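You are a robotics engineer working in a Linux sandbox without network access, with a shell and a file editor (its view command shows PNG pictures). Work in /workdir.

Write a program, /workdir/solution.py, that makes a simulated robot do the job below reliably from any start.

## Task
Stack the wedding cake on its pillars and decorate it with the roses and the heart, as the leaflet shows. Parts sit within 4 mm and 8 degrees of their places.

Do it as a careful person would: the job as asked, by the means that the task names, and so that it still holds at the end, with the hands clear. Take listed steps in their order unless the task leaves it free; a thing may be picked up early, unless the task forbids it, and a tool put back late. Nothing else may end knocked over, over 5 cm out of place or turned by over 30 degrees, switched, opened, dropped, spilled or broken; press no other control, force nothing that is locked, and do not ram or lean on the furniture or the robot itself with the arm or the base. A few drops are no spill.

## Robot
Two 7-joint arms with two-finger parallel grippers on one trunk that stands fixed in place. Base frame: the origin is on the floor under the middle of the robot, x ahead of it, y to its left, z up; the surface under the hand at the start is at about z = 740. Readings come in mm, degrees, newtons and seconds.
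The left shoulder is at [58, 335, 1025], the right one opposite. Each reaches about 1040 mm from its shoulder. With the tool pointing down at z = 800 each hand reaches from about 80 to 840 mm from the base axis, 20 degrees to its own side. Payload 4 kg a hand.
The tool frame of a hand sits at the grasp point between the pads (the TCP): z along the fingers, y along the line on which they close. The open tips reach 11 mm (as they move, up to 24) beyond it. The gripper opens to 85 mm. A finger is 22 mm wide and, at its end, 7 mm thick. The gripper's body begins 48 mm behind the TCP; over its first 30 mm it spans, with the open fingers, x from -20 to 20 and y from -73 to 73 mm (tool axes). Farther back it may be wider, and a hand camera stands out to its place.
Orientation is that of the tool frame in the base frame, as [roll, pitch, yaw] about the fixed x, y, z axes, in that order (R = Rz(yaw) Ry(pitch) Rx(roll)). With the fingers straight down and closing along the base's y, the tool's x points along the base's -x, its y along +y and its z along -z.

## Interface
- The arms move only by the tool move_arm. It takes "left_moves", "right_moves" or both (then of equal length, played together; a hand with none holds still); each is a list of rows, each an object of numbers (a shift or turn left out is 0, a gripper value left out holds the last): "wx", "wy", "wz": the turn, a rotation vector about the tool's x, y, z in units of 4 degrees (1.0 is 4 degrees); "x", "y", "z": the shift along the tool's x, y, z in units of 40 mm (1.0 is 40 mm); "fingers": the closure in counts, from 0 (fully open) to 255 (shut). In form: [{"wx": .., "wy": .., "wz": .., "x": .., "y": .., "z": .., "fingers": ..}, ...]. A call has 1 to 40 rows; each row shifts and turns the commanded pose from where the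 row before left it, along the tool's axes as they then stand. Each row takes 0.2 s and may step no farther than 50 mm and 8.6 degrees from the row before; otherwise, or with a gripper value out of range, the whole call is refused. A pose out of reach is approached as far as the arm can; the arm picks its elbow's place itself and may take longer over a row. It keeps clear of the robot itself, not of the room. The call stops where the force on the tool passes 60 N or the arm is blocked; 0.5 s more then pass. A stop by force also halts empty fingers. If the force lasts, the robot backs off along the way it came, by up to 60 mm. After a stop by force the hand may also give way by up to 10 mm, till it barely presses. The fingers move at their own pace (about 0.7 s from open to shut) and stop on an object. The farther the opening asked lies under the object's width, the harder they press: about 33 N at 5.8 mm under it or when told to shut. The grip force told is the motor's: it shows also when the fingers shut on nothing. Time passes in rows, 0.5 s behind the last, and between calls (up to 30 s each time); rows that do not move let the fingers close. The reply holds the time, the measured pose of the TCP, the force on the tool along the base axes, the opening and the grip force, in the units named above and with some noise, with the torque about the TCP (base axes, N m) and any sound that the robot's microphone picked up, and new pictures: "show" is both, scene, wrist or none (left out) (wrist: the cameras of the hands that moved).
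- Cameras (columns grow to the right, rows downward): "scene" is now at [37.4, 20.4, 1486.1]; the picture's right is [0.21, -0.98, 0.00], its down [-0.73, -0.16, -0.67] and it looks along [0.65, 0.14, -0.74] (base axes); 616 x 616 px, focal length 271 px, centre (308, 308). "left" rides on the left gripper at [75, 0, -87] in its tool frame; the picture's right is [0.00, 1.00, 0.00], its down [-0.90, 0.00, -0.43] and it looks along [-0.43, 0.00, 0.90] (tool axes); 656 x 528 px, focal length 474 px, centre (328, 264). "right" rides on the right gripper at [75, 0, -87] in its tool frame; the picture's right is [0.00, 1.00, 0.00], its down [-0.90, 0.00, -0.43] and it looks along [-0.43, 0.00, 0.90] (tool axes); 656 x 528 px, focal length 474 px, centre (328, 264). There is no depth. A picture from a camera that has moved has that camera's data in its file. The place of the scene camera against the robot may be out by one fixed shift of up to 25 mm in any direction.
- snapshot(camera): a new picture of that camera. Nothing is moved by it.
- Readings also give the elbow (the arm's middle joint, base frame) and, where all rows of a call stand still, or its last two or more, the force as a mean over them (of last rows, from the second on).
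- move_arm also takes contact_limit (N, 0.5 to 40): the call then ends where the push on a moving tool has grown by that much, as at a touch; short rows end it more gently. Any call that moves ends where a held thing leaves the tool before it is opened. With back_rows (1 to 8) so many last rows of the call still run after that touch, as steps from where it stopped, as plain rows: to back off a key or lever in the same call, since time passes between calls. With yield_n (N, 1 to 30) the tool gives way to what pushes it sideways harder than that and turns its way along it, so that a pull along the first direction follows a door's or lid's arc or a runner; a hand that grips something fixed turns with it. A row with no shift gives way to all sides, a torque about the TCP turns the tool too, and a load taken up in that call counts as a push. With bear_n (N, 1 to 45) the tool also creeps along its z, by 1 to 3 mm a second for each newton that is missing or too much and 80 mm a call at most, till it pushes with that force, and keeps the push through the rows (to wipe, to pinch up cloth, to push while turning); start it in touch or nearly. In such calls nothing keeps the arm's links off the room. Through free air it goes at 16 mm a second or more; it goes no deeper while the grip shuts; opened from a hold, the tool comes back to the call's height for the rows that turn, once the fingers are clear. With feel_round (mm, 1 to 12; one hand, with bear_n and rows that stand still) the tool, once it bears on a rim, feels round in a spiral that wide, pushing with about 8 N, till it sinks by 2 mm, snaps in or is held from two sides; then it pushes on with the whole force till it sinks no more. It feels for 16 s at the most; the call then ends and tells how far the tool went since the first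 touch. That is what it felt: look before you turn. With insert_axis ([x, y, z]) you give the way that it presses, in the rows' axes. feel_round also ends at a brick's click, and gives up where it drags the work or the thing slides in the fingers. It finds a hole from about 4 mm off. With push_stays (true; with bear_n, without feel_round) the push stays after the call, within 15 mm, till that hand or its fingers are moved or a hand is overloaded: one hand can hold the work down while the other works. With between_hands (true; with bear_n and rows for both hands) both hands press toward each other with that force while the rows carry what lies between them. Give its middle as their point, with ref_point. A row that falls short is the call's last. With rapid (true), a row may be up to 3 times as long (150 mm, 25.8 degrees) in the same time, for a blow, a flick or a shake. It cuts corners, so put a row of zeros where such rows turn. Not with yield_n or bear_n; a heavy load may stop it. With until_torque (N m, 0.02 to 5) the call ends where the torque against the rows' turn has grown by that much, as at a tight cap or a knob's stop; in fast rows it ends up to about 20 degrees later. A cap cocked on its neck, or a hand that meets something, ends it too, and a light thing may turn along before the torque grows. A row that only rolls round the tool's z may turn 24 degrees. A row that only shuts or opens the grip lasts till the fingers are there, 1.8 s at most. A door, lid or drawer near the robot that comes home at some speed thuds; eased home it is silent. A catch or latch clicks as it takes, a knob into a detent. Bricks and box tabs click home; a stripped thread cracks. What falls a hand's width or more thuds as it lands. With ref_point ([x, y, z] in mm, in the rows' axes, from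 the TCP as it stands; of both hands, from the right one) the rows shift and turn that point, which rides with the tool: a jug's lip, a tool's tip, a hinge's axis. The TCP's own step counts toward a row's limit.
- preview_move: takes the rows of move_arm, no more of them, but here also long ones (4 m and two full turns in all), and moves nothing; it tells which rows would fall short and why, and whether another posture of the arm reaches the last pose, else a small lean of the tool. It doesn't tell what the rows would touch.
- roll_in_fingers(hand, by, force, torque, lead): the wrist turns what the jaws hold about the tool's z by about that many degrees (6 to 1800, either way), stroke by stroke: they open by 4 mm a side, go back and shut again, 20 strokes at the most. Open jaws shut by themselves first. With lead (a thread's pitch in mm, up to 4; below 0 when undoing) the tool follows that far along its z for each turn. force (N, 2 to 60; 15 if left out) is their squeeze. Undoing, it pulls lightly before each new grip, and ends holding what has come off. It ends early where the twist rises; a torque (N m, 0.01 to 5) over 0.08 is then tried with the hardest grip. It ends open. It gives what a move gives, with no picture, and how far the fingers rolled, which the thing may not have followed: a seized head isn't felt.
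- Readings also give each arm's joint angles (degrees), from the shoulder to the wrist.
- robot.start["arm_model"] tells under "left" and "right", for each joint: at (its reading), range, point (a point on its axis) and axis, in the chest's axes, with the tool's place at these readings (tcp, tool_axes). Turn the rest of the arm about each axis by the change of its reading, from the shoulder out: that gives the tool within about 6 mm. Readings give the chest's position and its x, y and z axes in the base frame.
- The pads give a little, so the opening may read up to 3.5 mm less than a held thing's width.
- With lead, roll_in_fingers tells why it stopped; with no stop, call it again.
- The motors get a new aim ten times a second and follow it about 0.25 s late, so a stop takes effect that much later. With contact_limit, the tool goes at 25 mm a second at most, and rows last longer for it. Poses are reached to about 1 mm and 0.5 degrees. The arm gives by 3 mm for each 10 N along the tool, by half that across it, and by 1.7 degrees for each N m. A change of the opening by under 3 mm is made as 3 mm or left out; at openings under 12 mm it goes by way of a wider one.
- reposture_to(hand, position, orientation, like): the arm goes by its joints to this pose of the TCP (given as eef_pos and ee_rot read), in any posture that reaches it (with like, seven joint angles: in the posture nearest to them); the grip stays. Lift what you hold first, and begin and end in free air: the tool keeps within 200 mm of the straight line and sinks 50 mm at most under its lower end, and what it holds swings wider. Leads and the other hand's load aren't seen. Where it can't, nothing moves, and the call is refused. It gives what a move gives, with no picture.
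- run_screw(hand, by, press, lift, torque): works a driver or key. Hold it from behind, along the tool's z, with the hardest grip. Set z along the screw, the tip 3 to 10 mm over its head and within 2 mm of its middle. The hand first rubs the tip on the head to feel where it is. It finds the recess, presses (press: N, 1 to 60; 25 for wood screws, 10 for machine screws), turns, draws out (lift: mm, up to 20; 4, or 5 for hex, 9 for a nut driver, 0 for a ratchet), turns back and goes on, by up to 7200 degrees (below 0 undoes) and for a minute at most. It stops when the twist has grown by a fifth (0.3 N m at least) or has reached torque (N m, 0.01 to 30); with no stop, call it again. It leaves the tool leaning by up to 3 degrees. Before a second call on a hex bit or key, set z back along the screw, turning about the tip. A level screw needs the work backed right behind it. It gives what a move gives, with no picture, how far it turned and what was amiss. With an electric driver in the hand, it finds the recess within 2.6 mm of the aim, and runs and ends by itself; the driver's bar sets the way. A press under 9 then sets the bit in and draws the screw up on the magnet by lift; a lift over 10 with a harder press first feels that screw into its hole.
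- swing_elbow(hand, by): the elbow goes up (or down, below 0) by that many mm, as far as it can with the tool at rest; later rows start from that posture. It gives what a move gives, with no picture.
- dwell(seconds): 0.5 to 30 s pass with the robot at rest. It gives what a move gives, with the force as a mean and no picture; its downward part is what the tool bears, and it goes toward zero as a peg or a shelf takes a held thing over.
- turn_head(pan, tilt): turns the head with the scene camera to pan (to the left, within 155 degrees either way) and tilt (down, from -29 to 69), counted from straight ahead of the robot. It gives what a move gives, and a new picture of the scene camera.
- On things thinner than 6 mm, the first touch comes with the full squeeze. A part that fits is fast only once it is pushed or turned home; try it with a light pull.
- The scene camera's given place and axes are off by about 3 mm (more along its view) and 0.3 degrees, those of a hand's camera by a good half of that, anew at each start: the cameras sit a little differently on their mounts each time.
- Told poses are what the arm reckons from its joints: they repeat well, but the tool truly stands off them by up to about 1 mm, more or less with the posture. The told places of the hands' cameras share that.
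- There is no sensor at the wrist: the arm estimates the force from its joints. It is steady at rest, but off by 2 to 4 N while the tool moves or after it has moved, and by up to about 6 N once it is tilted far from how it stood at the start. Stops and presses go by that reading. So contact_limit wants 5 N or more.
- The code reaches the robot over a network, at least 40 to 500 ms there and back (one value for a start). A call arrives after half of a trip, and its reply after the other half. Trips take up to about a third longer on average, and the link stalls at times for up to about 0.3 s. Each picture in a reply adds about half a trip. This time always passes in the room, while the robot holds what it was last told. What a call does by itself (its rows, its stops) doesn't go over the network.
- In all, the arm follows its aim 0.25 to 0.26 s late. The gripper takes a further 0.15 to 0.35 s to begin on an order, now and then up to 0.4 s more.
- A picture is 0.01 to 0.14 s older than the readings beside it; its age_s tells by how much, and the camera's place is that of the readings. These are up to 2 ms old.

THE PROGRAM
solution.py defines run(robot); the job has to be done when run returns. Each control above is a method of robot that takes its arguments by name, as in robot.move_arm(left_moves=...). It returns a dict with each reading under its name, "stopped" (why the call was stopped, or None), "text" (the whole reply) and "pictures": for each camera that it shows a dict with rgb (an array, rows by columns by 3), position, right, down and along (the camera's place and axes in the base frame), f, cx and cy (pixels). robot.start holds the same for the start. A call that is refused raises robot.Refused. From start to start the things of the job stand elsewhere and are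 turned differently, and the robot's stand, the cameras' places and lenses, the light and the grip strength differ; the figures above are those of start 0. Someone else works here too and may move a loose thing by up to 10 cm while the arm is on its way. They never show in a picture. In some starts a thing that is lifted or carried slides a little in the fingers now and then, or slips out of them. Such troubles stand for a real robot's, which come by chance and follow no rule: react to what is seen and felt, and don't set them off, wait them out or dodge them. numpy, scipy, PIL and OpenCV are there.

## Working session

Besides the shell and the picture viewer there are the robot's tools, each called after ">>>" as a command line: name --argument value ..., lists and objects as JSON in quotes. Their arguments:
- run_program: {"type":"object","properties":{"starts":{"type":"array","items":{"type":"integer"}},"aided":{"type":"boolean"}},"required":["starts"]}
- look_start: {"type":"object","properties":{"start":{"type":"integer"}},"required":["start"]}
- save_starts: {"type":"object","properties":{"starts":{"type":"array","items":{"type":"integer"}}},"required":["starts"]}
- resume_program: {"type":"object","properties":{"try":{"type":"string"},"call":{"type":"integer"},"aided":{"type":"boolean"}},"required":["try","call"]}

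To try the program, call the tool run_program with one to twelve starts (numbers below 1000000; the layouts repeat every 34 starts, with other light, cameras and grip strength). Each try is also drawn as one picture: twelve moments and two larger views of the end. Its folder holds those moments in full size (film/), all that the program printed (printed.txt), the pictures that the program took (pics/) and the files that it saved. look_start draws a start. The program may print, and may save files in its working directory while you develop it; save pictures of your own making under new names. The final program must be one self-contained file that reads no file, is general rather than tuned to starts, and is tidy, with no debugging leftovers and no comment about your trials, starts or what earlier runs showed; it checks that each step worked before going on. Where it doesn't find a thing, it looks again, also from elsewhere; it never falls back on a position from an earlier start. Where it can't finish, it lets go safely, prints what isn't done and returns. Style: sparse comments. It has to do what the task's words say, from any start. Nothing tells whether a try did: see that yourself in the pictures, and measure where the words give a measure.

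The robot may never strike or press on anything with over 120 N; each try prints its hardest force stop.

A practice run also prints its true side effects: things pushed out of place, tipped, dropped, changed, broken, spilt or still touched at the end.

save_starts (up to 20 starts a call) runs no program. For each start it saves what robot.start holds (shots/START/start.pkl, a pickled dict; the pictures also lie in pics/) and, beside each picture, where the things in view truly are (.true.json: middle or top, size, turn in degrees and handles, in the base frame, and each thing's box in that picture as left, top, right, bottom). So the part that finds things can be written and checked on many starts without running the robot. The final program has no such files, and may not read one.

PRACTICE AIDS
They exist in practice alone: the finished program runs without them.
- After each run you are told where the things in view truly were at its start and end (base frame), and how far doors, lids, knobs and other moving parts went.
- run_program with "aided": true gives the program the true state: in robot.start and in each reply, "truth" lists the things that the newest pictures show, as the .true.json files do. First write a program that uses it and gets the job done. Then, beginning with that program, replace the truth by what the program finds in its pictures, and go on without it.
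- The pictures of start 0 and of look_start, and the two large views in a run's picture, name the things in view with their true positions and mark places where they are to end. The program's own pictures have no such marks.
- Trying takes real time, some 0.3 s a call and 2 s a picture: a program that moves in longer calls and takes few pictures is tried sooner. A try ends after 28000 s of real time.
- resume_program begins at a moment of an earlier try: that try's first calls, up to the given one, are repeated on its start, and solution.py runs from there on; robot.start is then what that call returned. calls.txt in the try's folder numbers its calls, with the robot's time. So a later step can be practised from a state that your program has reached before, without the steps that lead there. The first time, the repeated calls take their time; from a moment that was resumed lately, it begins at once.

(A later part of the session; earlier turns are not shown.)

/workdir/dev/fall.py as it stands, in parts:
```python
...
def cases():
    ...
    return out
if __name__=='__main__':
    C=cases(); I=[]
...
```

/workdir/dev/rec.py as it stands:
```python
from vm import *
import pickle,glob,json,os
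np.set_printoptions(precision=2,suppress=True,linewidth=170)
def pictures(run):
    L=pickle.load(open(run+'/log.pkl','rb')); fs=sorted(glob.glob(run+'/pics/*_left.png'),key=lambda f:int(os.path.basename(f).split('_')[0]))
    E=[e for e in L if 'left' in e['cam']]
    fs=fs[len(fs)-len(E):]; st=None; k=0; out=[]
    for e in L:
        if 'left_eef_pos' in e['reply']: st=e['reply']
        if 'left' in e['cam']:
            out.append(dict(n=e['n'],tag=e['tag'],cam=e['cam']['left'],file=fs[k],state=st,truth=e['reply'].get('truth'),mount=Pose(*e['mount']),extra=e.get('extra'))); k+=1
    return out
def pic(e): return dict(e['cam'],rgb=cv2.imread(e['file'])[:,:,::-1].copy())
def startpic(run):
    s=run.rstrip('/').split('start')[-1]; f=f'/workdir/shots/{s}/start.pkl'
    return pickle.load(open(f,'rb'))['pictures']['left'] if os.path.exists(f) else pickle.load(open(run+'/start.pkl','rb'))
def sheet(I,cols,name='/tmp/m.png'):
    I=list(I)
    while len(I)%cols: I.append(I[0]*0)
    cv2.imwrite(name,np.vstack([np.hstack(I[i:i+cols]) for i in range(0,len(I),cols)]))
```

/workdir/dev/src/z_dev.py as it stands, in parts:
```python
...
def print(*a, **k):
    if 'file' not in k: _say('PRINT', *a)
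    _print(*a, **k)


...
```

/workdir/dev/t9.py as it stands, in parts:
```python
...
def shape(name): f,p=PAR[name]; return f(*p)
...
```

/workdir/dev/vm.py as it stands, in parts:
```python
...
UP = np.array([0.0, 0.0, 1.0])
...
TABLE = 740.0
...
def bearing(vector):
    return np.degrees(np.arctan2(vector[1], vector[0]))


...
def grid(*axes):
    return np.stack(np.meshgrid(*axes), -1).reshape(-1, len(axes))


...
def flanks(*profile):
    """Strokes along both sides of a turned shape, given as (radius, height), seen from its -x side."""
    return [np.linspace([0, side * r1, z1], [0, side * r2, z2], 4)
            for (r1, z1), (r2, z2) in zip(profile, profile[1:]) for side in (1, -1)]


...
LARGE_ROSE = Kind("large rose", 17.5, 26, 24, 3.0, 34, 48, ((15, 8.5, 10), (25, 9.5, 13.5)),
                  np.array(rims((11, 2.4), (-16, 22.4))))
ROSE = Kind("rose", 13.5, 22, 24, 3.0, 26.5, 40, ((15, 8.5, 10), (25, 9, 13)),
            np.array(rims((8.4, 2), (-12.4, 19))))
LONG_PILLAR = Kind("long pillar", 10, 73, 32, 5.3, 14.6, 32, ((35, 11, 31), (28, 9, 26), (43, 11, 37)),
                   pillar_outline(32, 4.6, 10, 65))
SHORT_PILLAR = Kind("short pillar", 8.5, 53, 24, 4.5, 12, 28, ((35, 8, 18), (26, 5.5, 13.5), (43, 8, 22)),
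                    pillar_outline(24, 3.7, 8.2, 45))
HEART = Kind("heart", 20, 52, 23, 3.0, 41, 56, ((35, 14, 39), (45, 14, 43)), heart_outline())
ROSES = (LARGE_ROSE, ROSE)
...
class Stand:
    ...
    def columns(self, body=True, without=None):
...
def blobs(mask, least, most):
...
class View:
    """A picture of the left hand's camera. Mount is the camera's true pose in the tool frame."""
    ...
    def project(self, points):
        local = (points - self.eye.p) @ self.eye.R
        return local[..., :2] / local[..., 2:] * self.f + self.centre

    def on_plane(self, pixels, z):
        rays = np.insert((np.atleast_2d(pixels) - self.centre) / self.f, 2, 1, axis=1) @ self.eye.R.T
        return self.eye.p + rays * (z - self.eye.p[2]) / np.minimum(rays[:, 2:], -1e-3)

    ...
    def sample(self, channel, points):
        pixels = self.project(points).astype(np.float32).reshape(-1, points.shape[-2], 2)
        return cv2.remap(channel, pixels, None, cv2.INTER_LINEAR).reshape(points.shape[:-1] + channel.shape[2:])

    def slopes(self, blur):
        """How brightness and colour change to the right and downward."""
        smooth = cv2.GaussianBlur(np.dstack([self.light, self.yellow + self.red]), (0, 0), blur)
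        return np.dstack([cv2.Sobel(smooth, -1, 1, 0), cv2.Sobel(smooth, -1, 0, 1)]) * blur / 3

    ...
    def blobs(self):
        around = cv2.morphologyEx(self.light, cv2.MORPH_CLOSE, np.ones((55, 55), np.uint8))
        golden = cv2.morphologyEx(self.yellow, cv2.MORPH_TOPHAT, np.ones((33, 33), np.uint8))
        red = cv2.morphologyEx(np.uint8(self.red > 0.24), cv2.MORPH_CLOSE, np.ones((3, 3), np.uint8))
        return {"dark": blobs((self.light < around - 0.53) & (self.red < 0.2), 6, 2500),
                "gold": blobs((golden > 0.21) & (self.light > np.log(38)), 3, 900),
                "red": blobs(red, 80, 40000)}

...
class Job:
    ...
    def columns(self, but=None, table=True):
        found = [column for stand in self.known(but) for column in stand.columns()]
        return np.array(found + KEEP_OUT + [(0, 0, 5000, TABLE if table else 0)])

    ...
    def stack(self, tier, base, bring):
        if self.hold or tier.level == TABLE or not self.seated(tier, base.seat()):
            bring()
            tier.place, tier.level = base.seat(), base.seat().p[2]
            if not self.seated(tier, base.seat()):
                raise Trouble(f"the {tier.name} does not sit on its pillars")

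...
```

View /tmp/m.png

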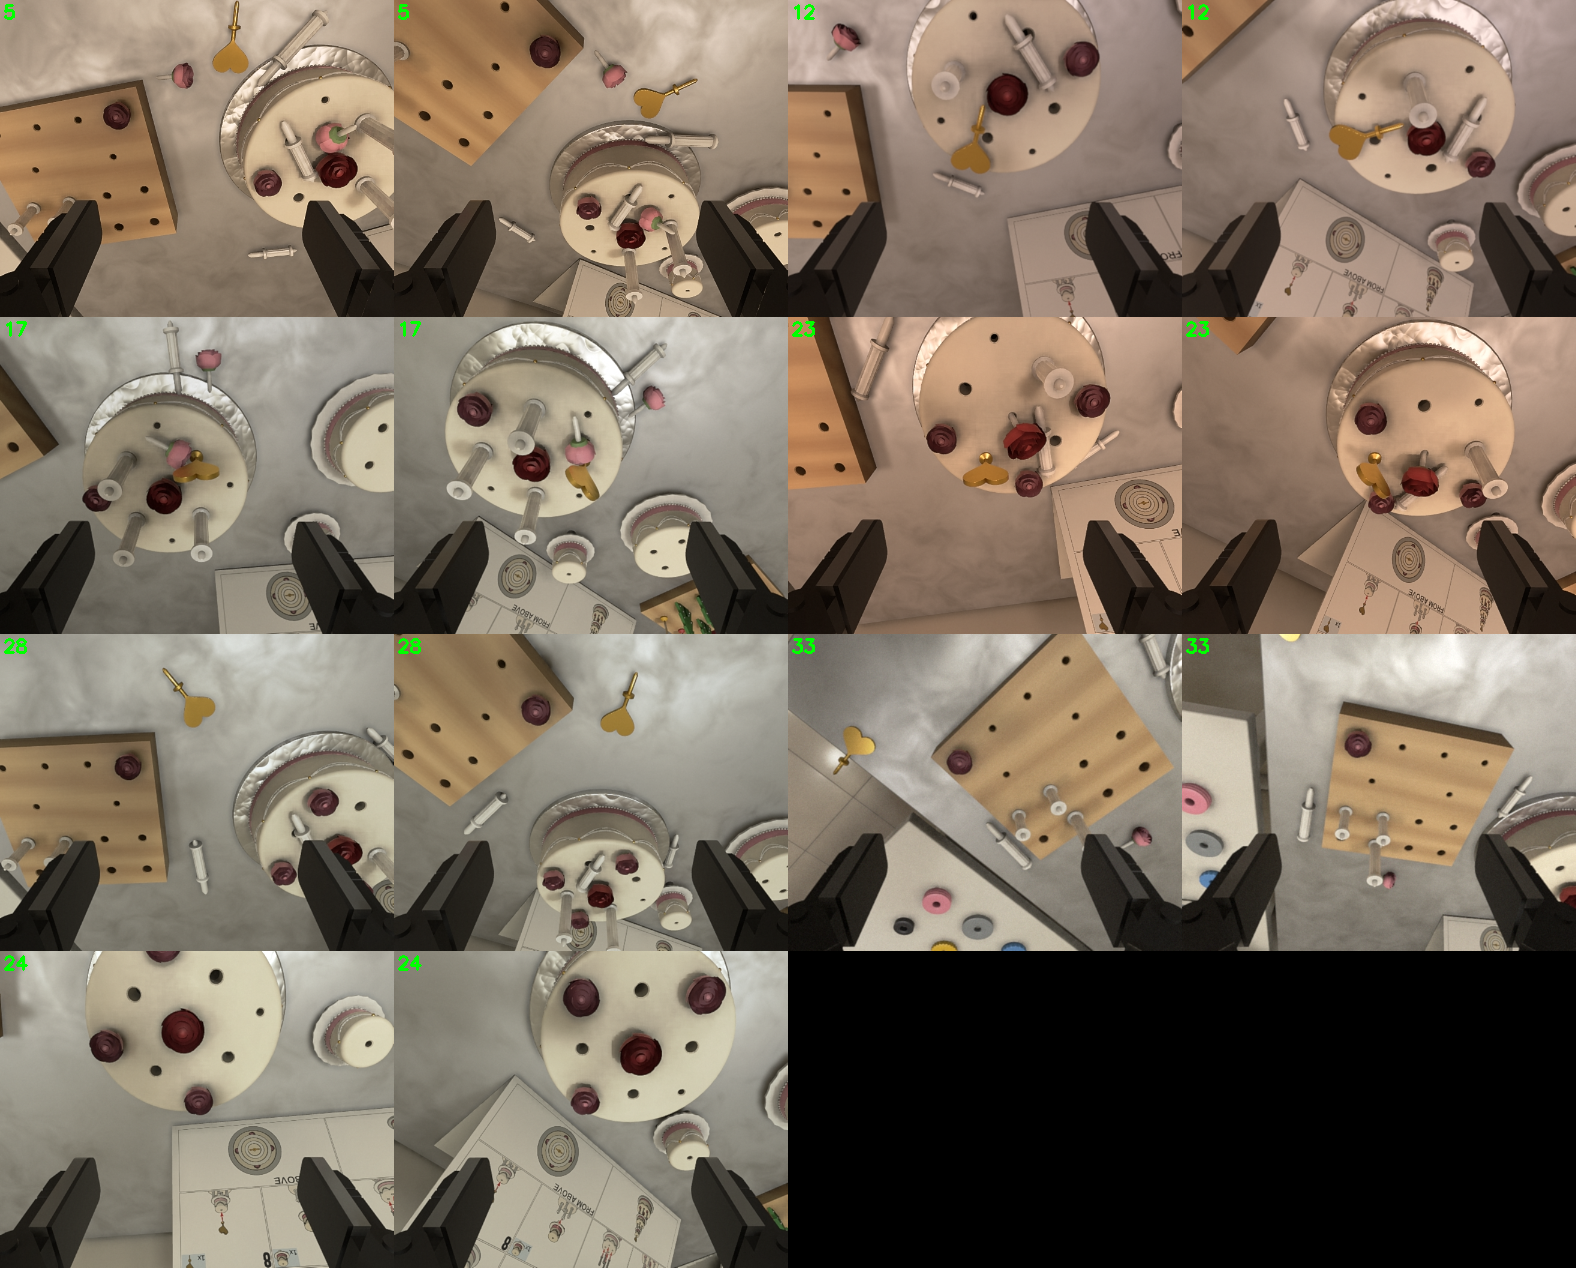

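```bash
cd /workdir/dev; cat > lying.py <<'E'
from fall import *
import time
HID={LONG_PILLAR:flanks((7.3,5),(7.3,24),(7.3,43),(7.3,61)),SHORT_PILLAR:flanks((6,5),(6,17),(6,29),(6,41)),
     ROSE:flanks((1,-24),(2.3,-20),(2.3,-11),(2.3,-2))+flanks((7,2),(11.5,6.5),(13.3,12),(13,19)),
     LARGE_ROSE:flanks((1,-24),(2.3,-20),(2.3,-11),(2.3,-2))+flanks((9,2.4),(15,7.5),(17.3,14),(17,22)),HEART:[]}
LEVEL={LONG_PILLAR:31,SHORT_PILLAR:18,ROSE:13,LARGE_ROSE:15,HEART:38}
LIFT={LONG_PILLAR:10,SHORT_PILLAR:8.3,ROSE:13,LARGE_ROSE:17,HEART:4}
def strokes(kind): return np.array([*kind.outline,*HID[kind]])-LEVEL[kind]*UP
def edge_fit(view, slopes, points):
    along = np.gradient(view.project(points), axis=2)
    along /= np.linalg.norm(along, axis=3, keepdims=True)
    change = view.sample(slopes, points.reshape(len(points), -1, 3)).reshape(*points.shape[:3], 4)
    edges = np.linalg.norm((change[..., :2] * along[..., 1:] - change[..., 2:] * along[..., :1]).mean(2), axis=2)
    return (edges / (edges + 0.08)).mean(1)
def lying_axes(trials,sight):
    z=Rotation.from_euler('yz',trials[:,[4,3]],degrees=True).apply(UP)
    y=np.cross(z,sight); y/=np.linalg.norm(y,axis=1,keepdims=True)
    return np.stack([np.cross(y,z),y,z],1)
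def lying_points(view,kind,trials):
    return trials[:,None,None,:3]+strokes(kind)@lying_axes(trials,-UP if kind is HEART else trials[:,:3]-view.eye.p)[:,None]
def resting(view,pixels,columns,lift):
    for x,y,radius,top in columns[np.argsort(-columns[:,3])]:
        points=view.on_plane(pixels,top+lift)
        if np.hypot(*(points.mean(0)[:2]-[x,y]))<radius: return points
def seeds(view,kind,columns):
    if kind in ROSES or kind is HEART:
        mask=view.yellow>0.75 if kind is HEART else view.red>0.24
        for blob in blobs(mask,150,9000):
            p=resting(view,blob.mean(0),columns,LIFT[kind])[0]
            yield p,grid([-4,-2,0,2,4],[-2,0,2],[0],np.arange(0,360,5),[90])
    else:
        for ends in cv2.createLineSegmentDetector().detect(np.uint8(np.clip(view.light*100-300,0,255)))[0].reshape(-1,2,2):
            a,b=resting(view,ends,columns,LIFT[kind])
            if 0.3<np.linalg.norm(a-b)/kind.height<1:
                yield (a+b)/2,grid(np.arange(-18,19,2),np.arange(-8,9,2),[0],[bearing(a-b),bearing(b-a)],[90])
def find(view,kind,columns):
    soft=view.slopes(1.6); out=[]
    for p,T in seeds(view,kind,columns):
        if not(300<p[0]<860 and -260<p[1]<600): continue
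        T=T.astype(float); T[:,:3]=p+Rotation.from_euler('z',T[:,3:4],degrees=True).apply(T[:,:3])
        s=edge_fit(view,soft,lying_points(view,kind,T)); out.append((s.max(),T[s.argmax()]))
    out.sort(key=lambda o:-o[0]); keep=[]
    for s,t in out:
        if all(np.linalg.norm(t[:3]-u[:3])>20 for _,u in keep): keep.append((s,t))
    return keep
def cols(c): return np.array([x for s in c['stands'] for x in s.columns()]+[(0,0,5000,TABLE)])
def draw(im,v,kind,t,col):
    for s in v.project(lying_points(v,kind,t[None]))[0]: cv2.polylines(im,[np.int32(s*16)],False,col,1,cv2.LINE_AA,4)
if __name__=='__main__':
  C=cases(); I=[]
  for i,c in enumerate(C):
    for e in c['E']:
        t0=time.time(); v=View(pic(e),e['mount'],c['cast']); K=find(v,c['kind'],cols(c))
        ok=lambda t: any(np.linalg.norm(t[:2]-u['centre'][:2])<22 for u in c['truth'])
        inview=[np.round(v.project(np.array(u['centre']))).astype(int).tolist() for u in c['truth']]
        print(i,c['kind'].name,' '.join('%.2f%s'%(s,'*' if ok(t) else '') for s,t in K[:6]),inview,'%.1fs'%(time.time()-t0))
E
python3 lying.py
```

```text
0 rose 0.77 0.68 0.59 0.57 [[347, 212]] 0.1s
0 rose 0.80 0.76 0.65 0.58 [[355, 248]] 0.1s
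1 rose 0.77 0.73* 0.70 0.69 0.57 [[233, 190], [466, 317]] 0.1s
1 rose 0.81 0.78 0.67* 0.67 0.66 0.63 [[258, 102], [331, 371]] 0.1s
2 long pillar 0.75 0.66 0.63 0.63 0.62 0.60* [[357, 188]] 0.8s
2 long pillar 0.73 0.73 0.67* 0.66 0.65 0.65 [[347, 201]] 0.9s
3 short pillar 0.78 0.69* 0.66 0.66 0.61 0.59 [[339, 259]] 0.8s
3 short pillar 0.80 0.76 0.74 0.72 0.71 0.70 [[305, 257]] 1.4s
4 short pillar 0.81 0.74* 0.70 0.69 0.69 0.66 [[316, 428], [342, 264]] 1.2s
4 short pillar 0.77* 0.72* 0.71 0.70 0.70 0.68 [[105, 306], [303, 262]] 1.5s
5 heart  [] 0.0s
5 heart  [] 0.0s
6 rose 0.77 0.69* 0.66 0.59 [[280, 254]] 0.1s
6 rose 0.81 0.77* 0.77 0.60 0.56 [[239, 184]] 0.1s
7 rose 0.81 0.74* 0.72 0.66* 0.65 0.58 [[214, 322], [427, 56]] 0.1s
7 rose 0.83 0.79* 0.78* 0.75 0.75 0.60 [[113, 165], [474, 181]] 0.1s
8 long pillar 0.74* 0.68 0.59 0.56 0.55 0.55 [[341, 284]] 0.5s
8 long pillar 0.73* 0.72 0.67 0.60 0.60* 0.58 [[260, 259]] 0.6s
9 long pillar 0.75* 0.73 0.62 0.60 0.58 0.58 [[264, 231], [381, 437]] 0.4s
9 long pillar 0.73* 0.70 0.65 0.59 0.58* 0.56 [[260, 175], [122, 352]] 0.6s
10 short pillar 0.80 0.76 0.72 0.72* 0.71 0.67 [[431, 330]] 0.7s
10 short pillar 0.78 0.73* 0.69 0.68 0.67 0.67 [[266, 325]] 1.1s
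11 short pillar 0.78 0.70 0.69 0.65* 0.64 0.63 [[242, 395], [337, 265]] 1.0s
11 short pillar 0.79 0.72* 0.71 0.70 0.68 0.66 [[62, 237], [295, 267]] 1.3s
12 heart 0.66 [] 0.0s
12 heart 0.55 [] 0.1s
13 rose 0.77 0.71* 0.65 0.56 [[310, 179]] 0.1s
13 rose 0.82 0.76 0.73* 0.65 0.63 [[360, 207]] 0.1s
14 rose 0.80 0.75* 0.71 0.70* 0.59 0.52 [[376, 306], [429, 174]] 0.1s
14 rose 0.83 0.78 0.78* 0.73* 0.62 0.60 [[286, 310], [390, 241]] 0.1s
15 short pillar 0.79* 0.79 0.70 0.67* 0.66 0.66 [[341, 287]] 0.8s
15 short pillar 0.78 0.77* 0.77 0.75 0.75 0.74 [[265, 260]] 1.2s
16 short pillar 0.78 0.77* 0.72 0.70 0.69 0.67 [[32, 325], [309, 208]] 1.4s
16 short pillar 0.78 0.71 0.70 0.69 0.69 0.68 [[-71, -11], [299, 180]] 1.7s
17 heart 0.65 [] 0.1s
17 heart  [] 0.0s
18 large rose 0.80* [[334, 255]] 0.0s
18 large rose 0.78* 0.60 [[307, 258]] 0.1s
19 long pillar 0.76 0.74 0.69 0.68 0.66 0.64 [[497, 12]] 0.8s
19 long pillar 0.74* 0.74 0.65 0.64 0.63 0.63 [[529, 203]] 1.1s
20 long pillar 0.74 0.69 0.66 0.66 0.65 0.65 [[610, -25], [218, 243]] 0.7s
20 long pillar 0.76* 0.74 0.70 0.67 0.67 0.65 [[586, 254], [201, 121]] 1.2s
21 short pillar 0.77 0.67 0.67 0.64 0.63* 0.62 [[330, 248]] 1.0s
21 short pillar 0.70 0.69 0.69 0.69 0.69 0.68 [[305, 251]] 1.2s
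22 short pillar 0.70* 0.67 0.66 0.65 0.64* 0.62 [[306, 243], [406, 260]] 0.9s
22 short pillar 0.78 0.70 0.69 0.69 0.68* 0.67 [[296, 232], [309, 272]] 1.1s
23 heart 0.66 [] 0.0s
23 heart 0.77 [] 0.0s
24 rose 0.69 0.68 0.63 0.60 [] 0.1s
24 rose 0.72 0.69 0.69 0.63 0.62 [] 0.1s
25 long pillar 0.73* 0.72 0.68 0.64 0.63 0.59 [[277, 383]] 0.7s
25 long pillar 0.72* 0.71 0.71 0.67 0.66 0.60 [[112, 256]] 0.9s
26 short pillar 0.80 0.78 0.66 0.65 0.64 0.64 [[424, 175]] 1.1s
26 short pillar 0.78 0.69 0.69 0.69 0.67 0.67 [[388, 239]] 1.4s
27 short pillar 0.81 0.79 0.68 0.67 0.65 0.63 [[521, 136], [344, 258]] 1.0s
27 short pillar 0.72 0.71 0.70 0.70 0.69* 0.69 [[455, 277], [309, 263]] 1.3s
28 heart  [] 0.0s
28 heart  [] 0.0s
29 rose 0.77* 0.72 0.67 [[186, 375]] 0.1s
29 rose 0.83 0.78 0.69* 0.67 0.55 [[30, 169]] 0.1s
30 long pillar 0.74 0.66 0.60 0.58 0.54 0.53 [[234, 312]] 0.5s
30 long pillar 0.74 0.72 0.71 0.70 0.65* 0.62 [[138, 175]] 0.8s
31 short pillar 0.82 0.81 0.76 0.71 0.70 0.69 [[228, 160]] 1.3s
31 short pillar 0.82 0.73 0.72 0.72 0.71 0.70 [[287, 77]] 1.5s
32 short pillar 0.74 0.69 0.67 0.65* 0.60 0.60 [[113, 45], [299, 278]] 1.0s
32 short pillar 0.80 0.74 0.70 0.69 0.68 0.67 [[312, -125], [258, 243]] 1.2s
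33 heart  [] 0.0s
33 heart  [] 0.0s
```

```bash
cd /workdir/dev; python3 - <<'E'
from lying import *
C=cases(); I=[]
for i in (3,10,19,21,26,31):
    c=C[i]; e=c['E'][1 if i!=31 else 0]; v=View(pic(e),e['mount'],c['cast']); im=cv2.imread(e['file'])
    for (s,t),col in zip(find(v,c['kind'],cols(c)),[(0,0,255),(0,255,0),(255,0,0),(255,0,255)]): draw(im,v,c['kind'],t,col)
    I.append(im)
sheet(I,3)
I=[]
for i,k in ((2,0),(3,0),(11,0),(20,0),(26,0),(31,0),(32,0),(8,0)):
    c=C[i]; e=c['E'][k]; v=View(pic(e),e['mount'],c['cast']); p=v.project(np.array(c['truth'][-1]['centre']))
    g=cv2.getRectSubPix(v.light,(130,130),tuple(map(float,p))); g=np.uint8(np.clip((g-np.median(g))*250+150,0,255)); I.append(cv2.resize(g,None,fx=3,fy=3,interpolation=cv2.INTER_CUBIC))
sheet(I,4,'/tmp/m1.png')
c=C[5]; e=c['E'][0]; v=View(pic(e),e['mount'],c['cast']); print(v.yellow[85:105:5,370:400:6], v.red[85:105:5,370:400:6], v.yellow[250,100], v.red[250,100])
E
```

```text
[[0.65 0.71 0.71 0.7  0.69]
 [0.71 0.72 0.72 0.7  0.7 ]
 [0.74 0.72 0.71 0.72 0.72]
 [0.72 0.73 0.73 0.72 0.7 ]] [[-0.44 -0.49 -0.49 -0.49 -0.48]
 [-0.49 -0.51 -0.51 -0.49 -0.49]
 [-0.53 -0.51 -0.5  -0.5  -0.52]
 [-0.51 -0.52 -0.53 -0.51 -0.49]] 0.21646929 -0.070801735
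```

View /tmp/m.png

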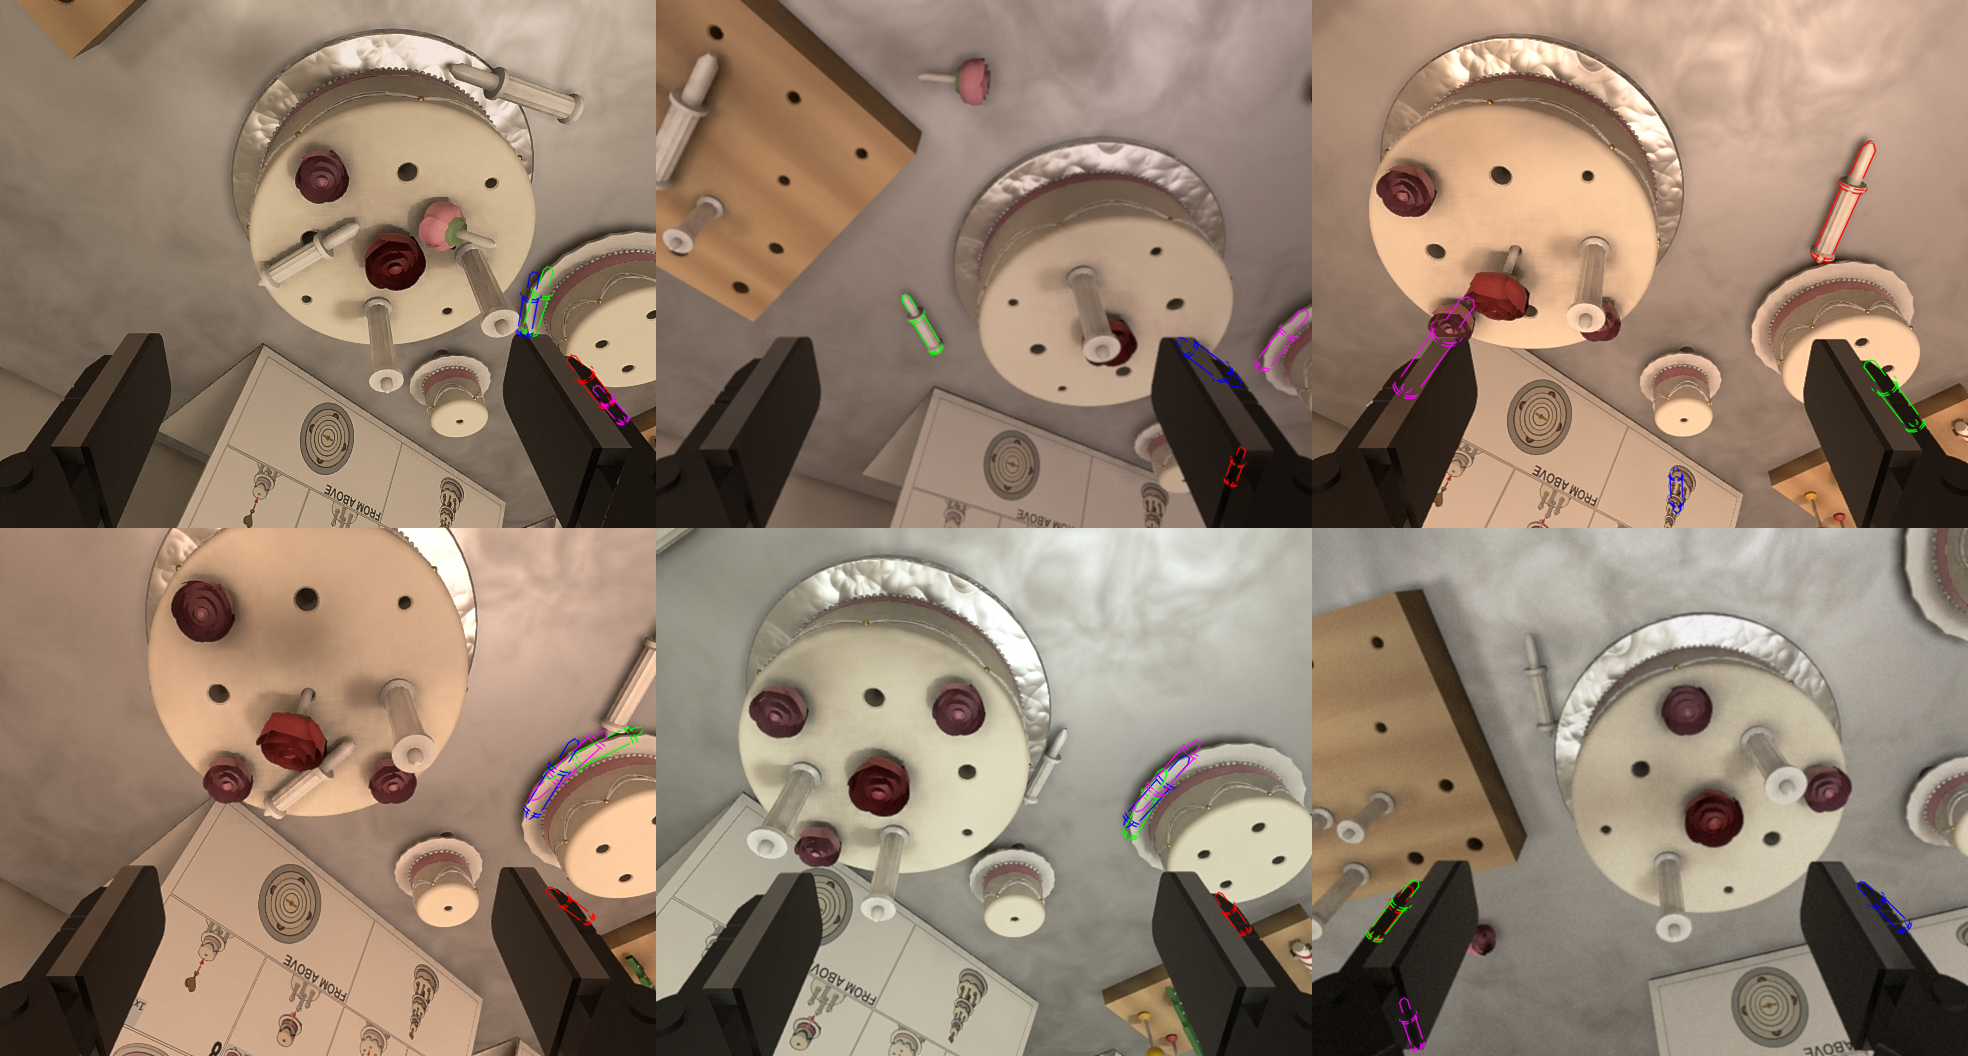

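View /tmp/m1.png

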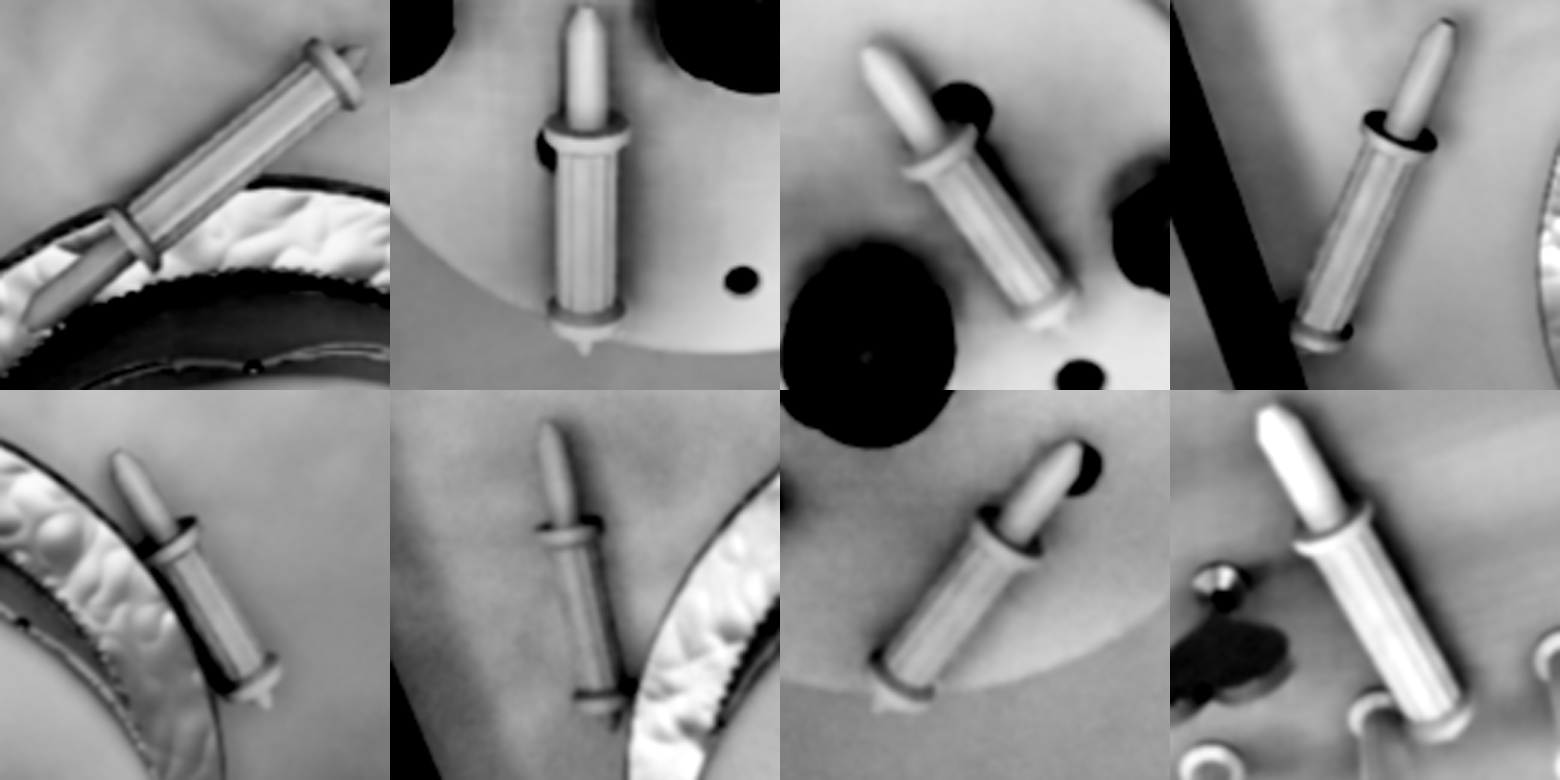

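```bash
cd /workdir/dev; cat > lying.py <<'E'
from fall import *
import time
def pil(spike,stem,shaft,collar,top):
    return flanks((1.3,-spike),(stem,4.5-spike),(stem,-spike/2),(stem,-5))+flanks((collar,0.3),(collar,3.3))+flanks((shaft,8),(shaft,top/2),(shaft,top-8))+flanks((collar,top-2.7),(collar,top+.2))
SP=flanks((1,-24),(2.3,-20),(2.3,-12),(2.3,-4))
HID={LONG_PILLAR:pil(32,4.6,7.3,10,65),SHORT_PILLAR:pil(24,3.7,6,8.2,45),
     ROSE:SP+flanks((8.5,3),(12,7.5),(13.3,13),(13,19)),
     LARGE_ROSE:SP+flanks((11,3.5),(15.5,8.5),(17.3,15),(17,22)),
     HEART:SP+flanks((3,18),(12,27),(19,35),(20.7,42),(17,49),(10,51))}
LEVEL={LONG_PILLAR:31,SHORT_PILLAR:18,ROSE:13,LARGE_ROSE:15,HEART:38}
LIFT={LONG_PILLAR:10,SHORT_PILLAR:8.3,ROSE:13,LARGE_ROSE:17,HEART:4}
ST={k:np.array(HID[k])-LEVEL[k]*UP for k in HID}
def strokes(kind): return ST[kind]
def channel(v,kind): return v.yellow if kind is HEART else v.light+4*v.red.clip(0.05,0.4) if kind in ROSES else v.light
def slopes(ch,blur):
    s=cv2.GaussianBlur(ch,(0,0),blur); return np.dstack([cv2.Sobel(s,-1,1,0),cv2.Sobel(s,-1,0,1)])*blur/3
K0=0.05
def edge_fit(view, slopes, points):
    along = np.gradient(view.project(points), axis=2)
    along /= np.linalg.norm(along, axis=3, keepdims=True)
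    change = view.sample(slopes, points.reshape(len(points), -1, 3)).reshape(*points.shape[:3], 2)
    inward=(change[...,1]*along[...,0]-change[...,0]*along[...,1]).reshape(len(points),-1,2,4)*[[SG],[-SG]]
    e=inward/(np.linalg.norm(change,axis=3).reshape(inward.shape)+K0)
    e=e.mean(3)
    return (e.min(2)+e.mean(2)).mean(1)/2
SG=1
def lying_axes(trials,sight):
    z=Rotation.from_euler('yz',trials[:,[4,3]],degrees=True).apply(UP)
    y=np.cross(z,sight); y/=np.linalg.norm(y,axis=1,keepdims=True)
    return np.stack([np.cross(y,z),y,z],1)
def lying_points(view,kind,trials):
    return trials[:,None,None,:3]+strokes(kind)@lying_axes(trials,-UP if kind is HEART else trials[:,:3]-view.eye.p)[:,None]
def resting(view,pixels,columns,lift):
    for x,y,radius,top in columns[np.argsort(-columns[:,3])]:
        points=view.on_plane(pixels,top+lift)
        if np.hypot(*(points.mean(0)[:2]-[x,y]))<radius: return points
def seeds(view,kind,columns):
    if kind in ROSES or kind is HEART:
        mask=view.yellow>0.5 if kind is HEART else view.red>0.24
        for blob in blobs(mask,150,9000):
            p=resting(view,blob.mean(0),columns,LIFT[kind])[0]
            yield p,grid([-4,-2,0,2,4],[-2,0,2],[0],np.arange(0,360,5),[90,70] if kind in ROSES else [90])
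    else:
        for ends in cv2.createLineSegmentDetector().detect(np.uint8(np.clip(view.light*100-300,0,255)))[0].reshape(-1,2,2):
            a,b=resting(view,ends,columns,LIFT[kind])
            if 0.3<np.linalg.norm(a-b)/kind.height<1:
                yield (a+b)/2,grid(np.arange(-18,19,2),np.arange(-8,9,2),[0],[bearing(a-b),bearing(b-a)],[90])
def find(view,kind,columns):
    soft=slopes(channel(view,kind),1.6); out=[]
    for p,T in seeds(view,kind,columns):
        if not(300<p[0]<860 and -260<p[1]<600): continue
        T=T.astype(float); T[:,:3]=p+Rotation.from_euler('z',T[:,3:4],degrees=True).apply(T[:,:3])
        s=edge_fit(view,soft,lying_points(view,kind,T)); out.append((s.max(),T[s.argmax()]))
    out.sort(key=lambda o:-o[0]); keep=[]
    for s,t in out:
        if all(np.linalg.norm(t[:3]-u[:3])>20 for _,u in keep): keep.append((s,t))
    return keep
def cols(c): return np.array([x for s in c['stands'] for x in s.columns()]+[(0,0,5000,TABLE)])
def draw(im,v,kind,t,col):
    for s in v.project(lying_points(v,kind,t[None]))[0]: cv2.polylines(im,[np.int32(s*16)],False,col,1,cv2.LINE_AA,4)
if __name__=='__main__':
  C=cases(); I=[]
  for i,c in enumerate(C):
    o=[]
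    for e in c['E']:
        t0=time.time(); v=View(pic(e),e['mount'],c['cast']); K=find(v,c['kind'],cols(c))
        ok=lambda t: any(np.linalg.norm(t[:2]-u['centre'][:2])<22 for u in c['truth'])
        o.append('%-30s'%' '.join('%.2f%s'%(s,'*' if ok(t) else '') for s,t in K[:5]))
    print(i,'%-13s'%c['kind'].name,*o,len(c['truth']))
E
python3 lying.py
```

```text
0 rose          0.55 0.33 0.29 0.24            0.64 0.30 0.29 0.26            1
1 rose          0.52 0.45* 0.45 0.42 0.25      0.66 0.59 0.54* 0.36 0.32      2
2 long pillar   0.32 0.26 0.22 0.22 0.22       0.60* 0.46 0.39 0.36 0.33      1
3 short pillar  0.64* 0.48 0.45 0.45 0.43      0.64 0.62* 0.61 0.59 0.55      1
4 short pillar  0.80* 0.63* 0.48 0.46 0.46     0.77* 0.63 0.60* 0.57 0.56     2
5 heart         0.84                           0.81                           0
6 rose          0.76* 0.33 0.30 0.29           0.84* 0.66 0.57 0.39 0.16      1
7 rose          0.79* 0.57* 0.45 0.41 0.31     0.85* 0.84* 0.69 0.47 0.43     2
8 long pillar   0.76* 0.45 0.38* 0.27 0.22     0.69* 0.40 0.37 0.35 0.33      1
9 long pillar   0.79* 0.49 0.41* 0.40 0.24     0.68* 0.42 0.33* 0.29 0.28     2
10 short pillar  0.76* 0.47 0.46 0.39 0.39      0.76* 0.61 0.58 0.54 0.53      1
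11 short pillar  0.64* 0.49 0.46 0.45 0.44      0.76* 0.65 0.58* 0.58 0.57     2
12 heart         0.49                           0.58                           0
13 rose          0.79* 0.46 0.35 0.29           0.83* 0.37 0.36 0.33 0.29      1
14 rose          0.73* 0.59* 0.56 0.37 0.33     0.83* 0.80* 0.56 0.34 0.32     2
15 short pillar  0.80* 0.51* 0.51 0.50 0.49     0.75* 0.63 0.62 0.59 0.56      1
16 short pillar  0.75* 0.52 0.51 0.51 0.51      0.69 0.65 0.61 0.60 0.57       2
17 heart         0.33                           0.23                           0
18 large rose    0.29*                          0.51 0.47*                     1
19 long pillar   0.30 0.27 0.25 0.25* 0.25      0.55* 0.38 0.37 0.36 0.34      1
20 long pillar   0.44 0.41 0.32* 0.31 0.31      0.54* 0.39 0.38 0.37 0.37      2
21 short pillar  0.67 0.58* 0.46 0.41 0.40      0.58 0.58 0.57 0.53 0.53       1
22 short pillar  0.62 0.57* 0.52* 0.44 0.41     0.61 0.60 0.58 0.57 0.53       2
23 heart         0.36 0.10                      0.21                           0
24 rose          0.53 0.37 0.21 0.20            0.51 0.31 0.31 0.30 0.28       0
25 long pillar   0.62* 0.55 0.45 0.39 0.34      0.66* 0.36 0.35 0.34 0.32      1
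26 short pillar  0.63 0.48 0.46 0.46 0.43       0.55 0.54 0.53 0.50 0.50       1
27 short pillar  0.69* 0.44 0.43 0.43 0.41      0.73 0.65 0.65* 0.62 0.60      2
28 heart         0.83                           0.76                           0
29 rose          0.56* 0.36 0.32                0.76* 0.57 0.41 0.34 0.30      1
30 long pillar   0.35 0.29 0.27 0.24 0.21       0.55* 0.47 0.44 0.30 0.30      1
31 short pillar  0.57 0.48 0.46 0.45 0.45       0.58 0.58 0.52 0.52 0.51       1
32 short pillar  0.50* 0.42 0.39 0.37 0.37      0.56 0.55 0.54* 0.54 0.53      2
33 heart         0.82                                                          0
```

```bash
cd /workdir/dev; python3 - <<'E'
from lying import *
C=cases(); I=[]
for i,k in ((2,0),(26,0),(31,0),(16,1),(20,0),(21,1)):
    c=C[i]; e=c['E'][k]; v=View(pic(e),e['mount'],c['cast']); im=cv2.imread(e['file'])
    K=find(v,c['kind'],cols(c))
    for (s,t),col in zip(K,[(0,0,255),(0,255,0),(255,0,0),(255,0,255)]): draw(im,v,c['kind'],t,col)
    u=np.array(c['truth'][-1]['centre'])
    for s,t in K:
        if np.linalg.norm(t[:2]-u[:2])<30: draw(im,v,c['kind'],t,(0,255,255)); print(i,s,t,u)
    I.append(im)
sheet(I,3)
E
```

```text
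2 0.1945728989595195 [525.48 218.14 750.   117.56  90.  ] [527. 205. 758.]
2 0.1229832417275667 [543.12 204.14 761.37 -98.89  90.  ] [527. 205. 758.]
26 0.35584369435326696 [624.53 293.01 760.28  22.02  90.  ] [608. 303. 748.]
26 0.3334243890816548 [613.91 306.23 748.3   27.6   90.  ] [608. 303. 748.]
26 0.23837620466003764 [ 589.17  281.39  748.3  -131.56   90.  ] [608. 303. 748.]
31 0.05283792838694833 [522.08  72.19 748.3   -9.1   90.  ] [497.  78. 748.]
16 0.3992223077205804 [482.54 197.83 760.52 111.16  90.  ] [467. 219. 753.]
16 0.38543221141375167 [478.31 221.53 748.3    0.78  90.  ] [467. 219. 753.]
16 0.28153650428661087 [494.1  218.28 760.52   0.02  90.  ] [467. 219. 753.]
16 0.16360337538728356 [ 462.8   202.33  748.3  -179.21   90.  ] [467. 219. 753.]
20 0.3190111367343559 [603.39  20.56 750.   -43.94  90.  ] [591.  30. 750.]
20 0.30676363596844297 [571.52  44.96 750.   139.79  90.  ] [591.  30. 750.]
21 0.47131761496394914 [704.86 210.12 830.27   1.92  90.  ] [698. 208. 831.]
21 0.3083334685486808 [703.48 230.62 830.27 -41.66  90.  ] [698. 208. 831.]
```

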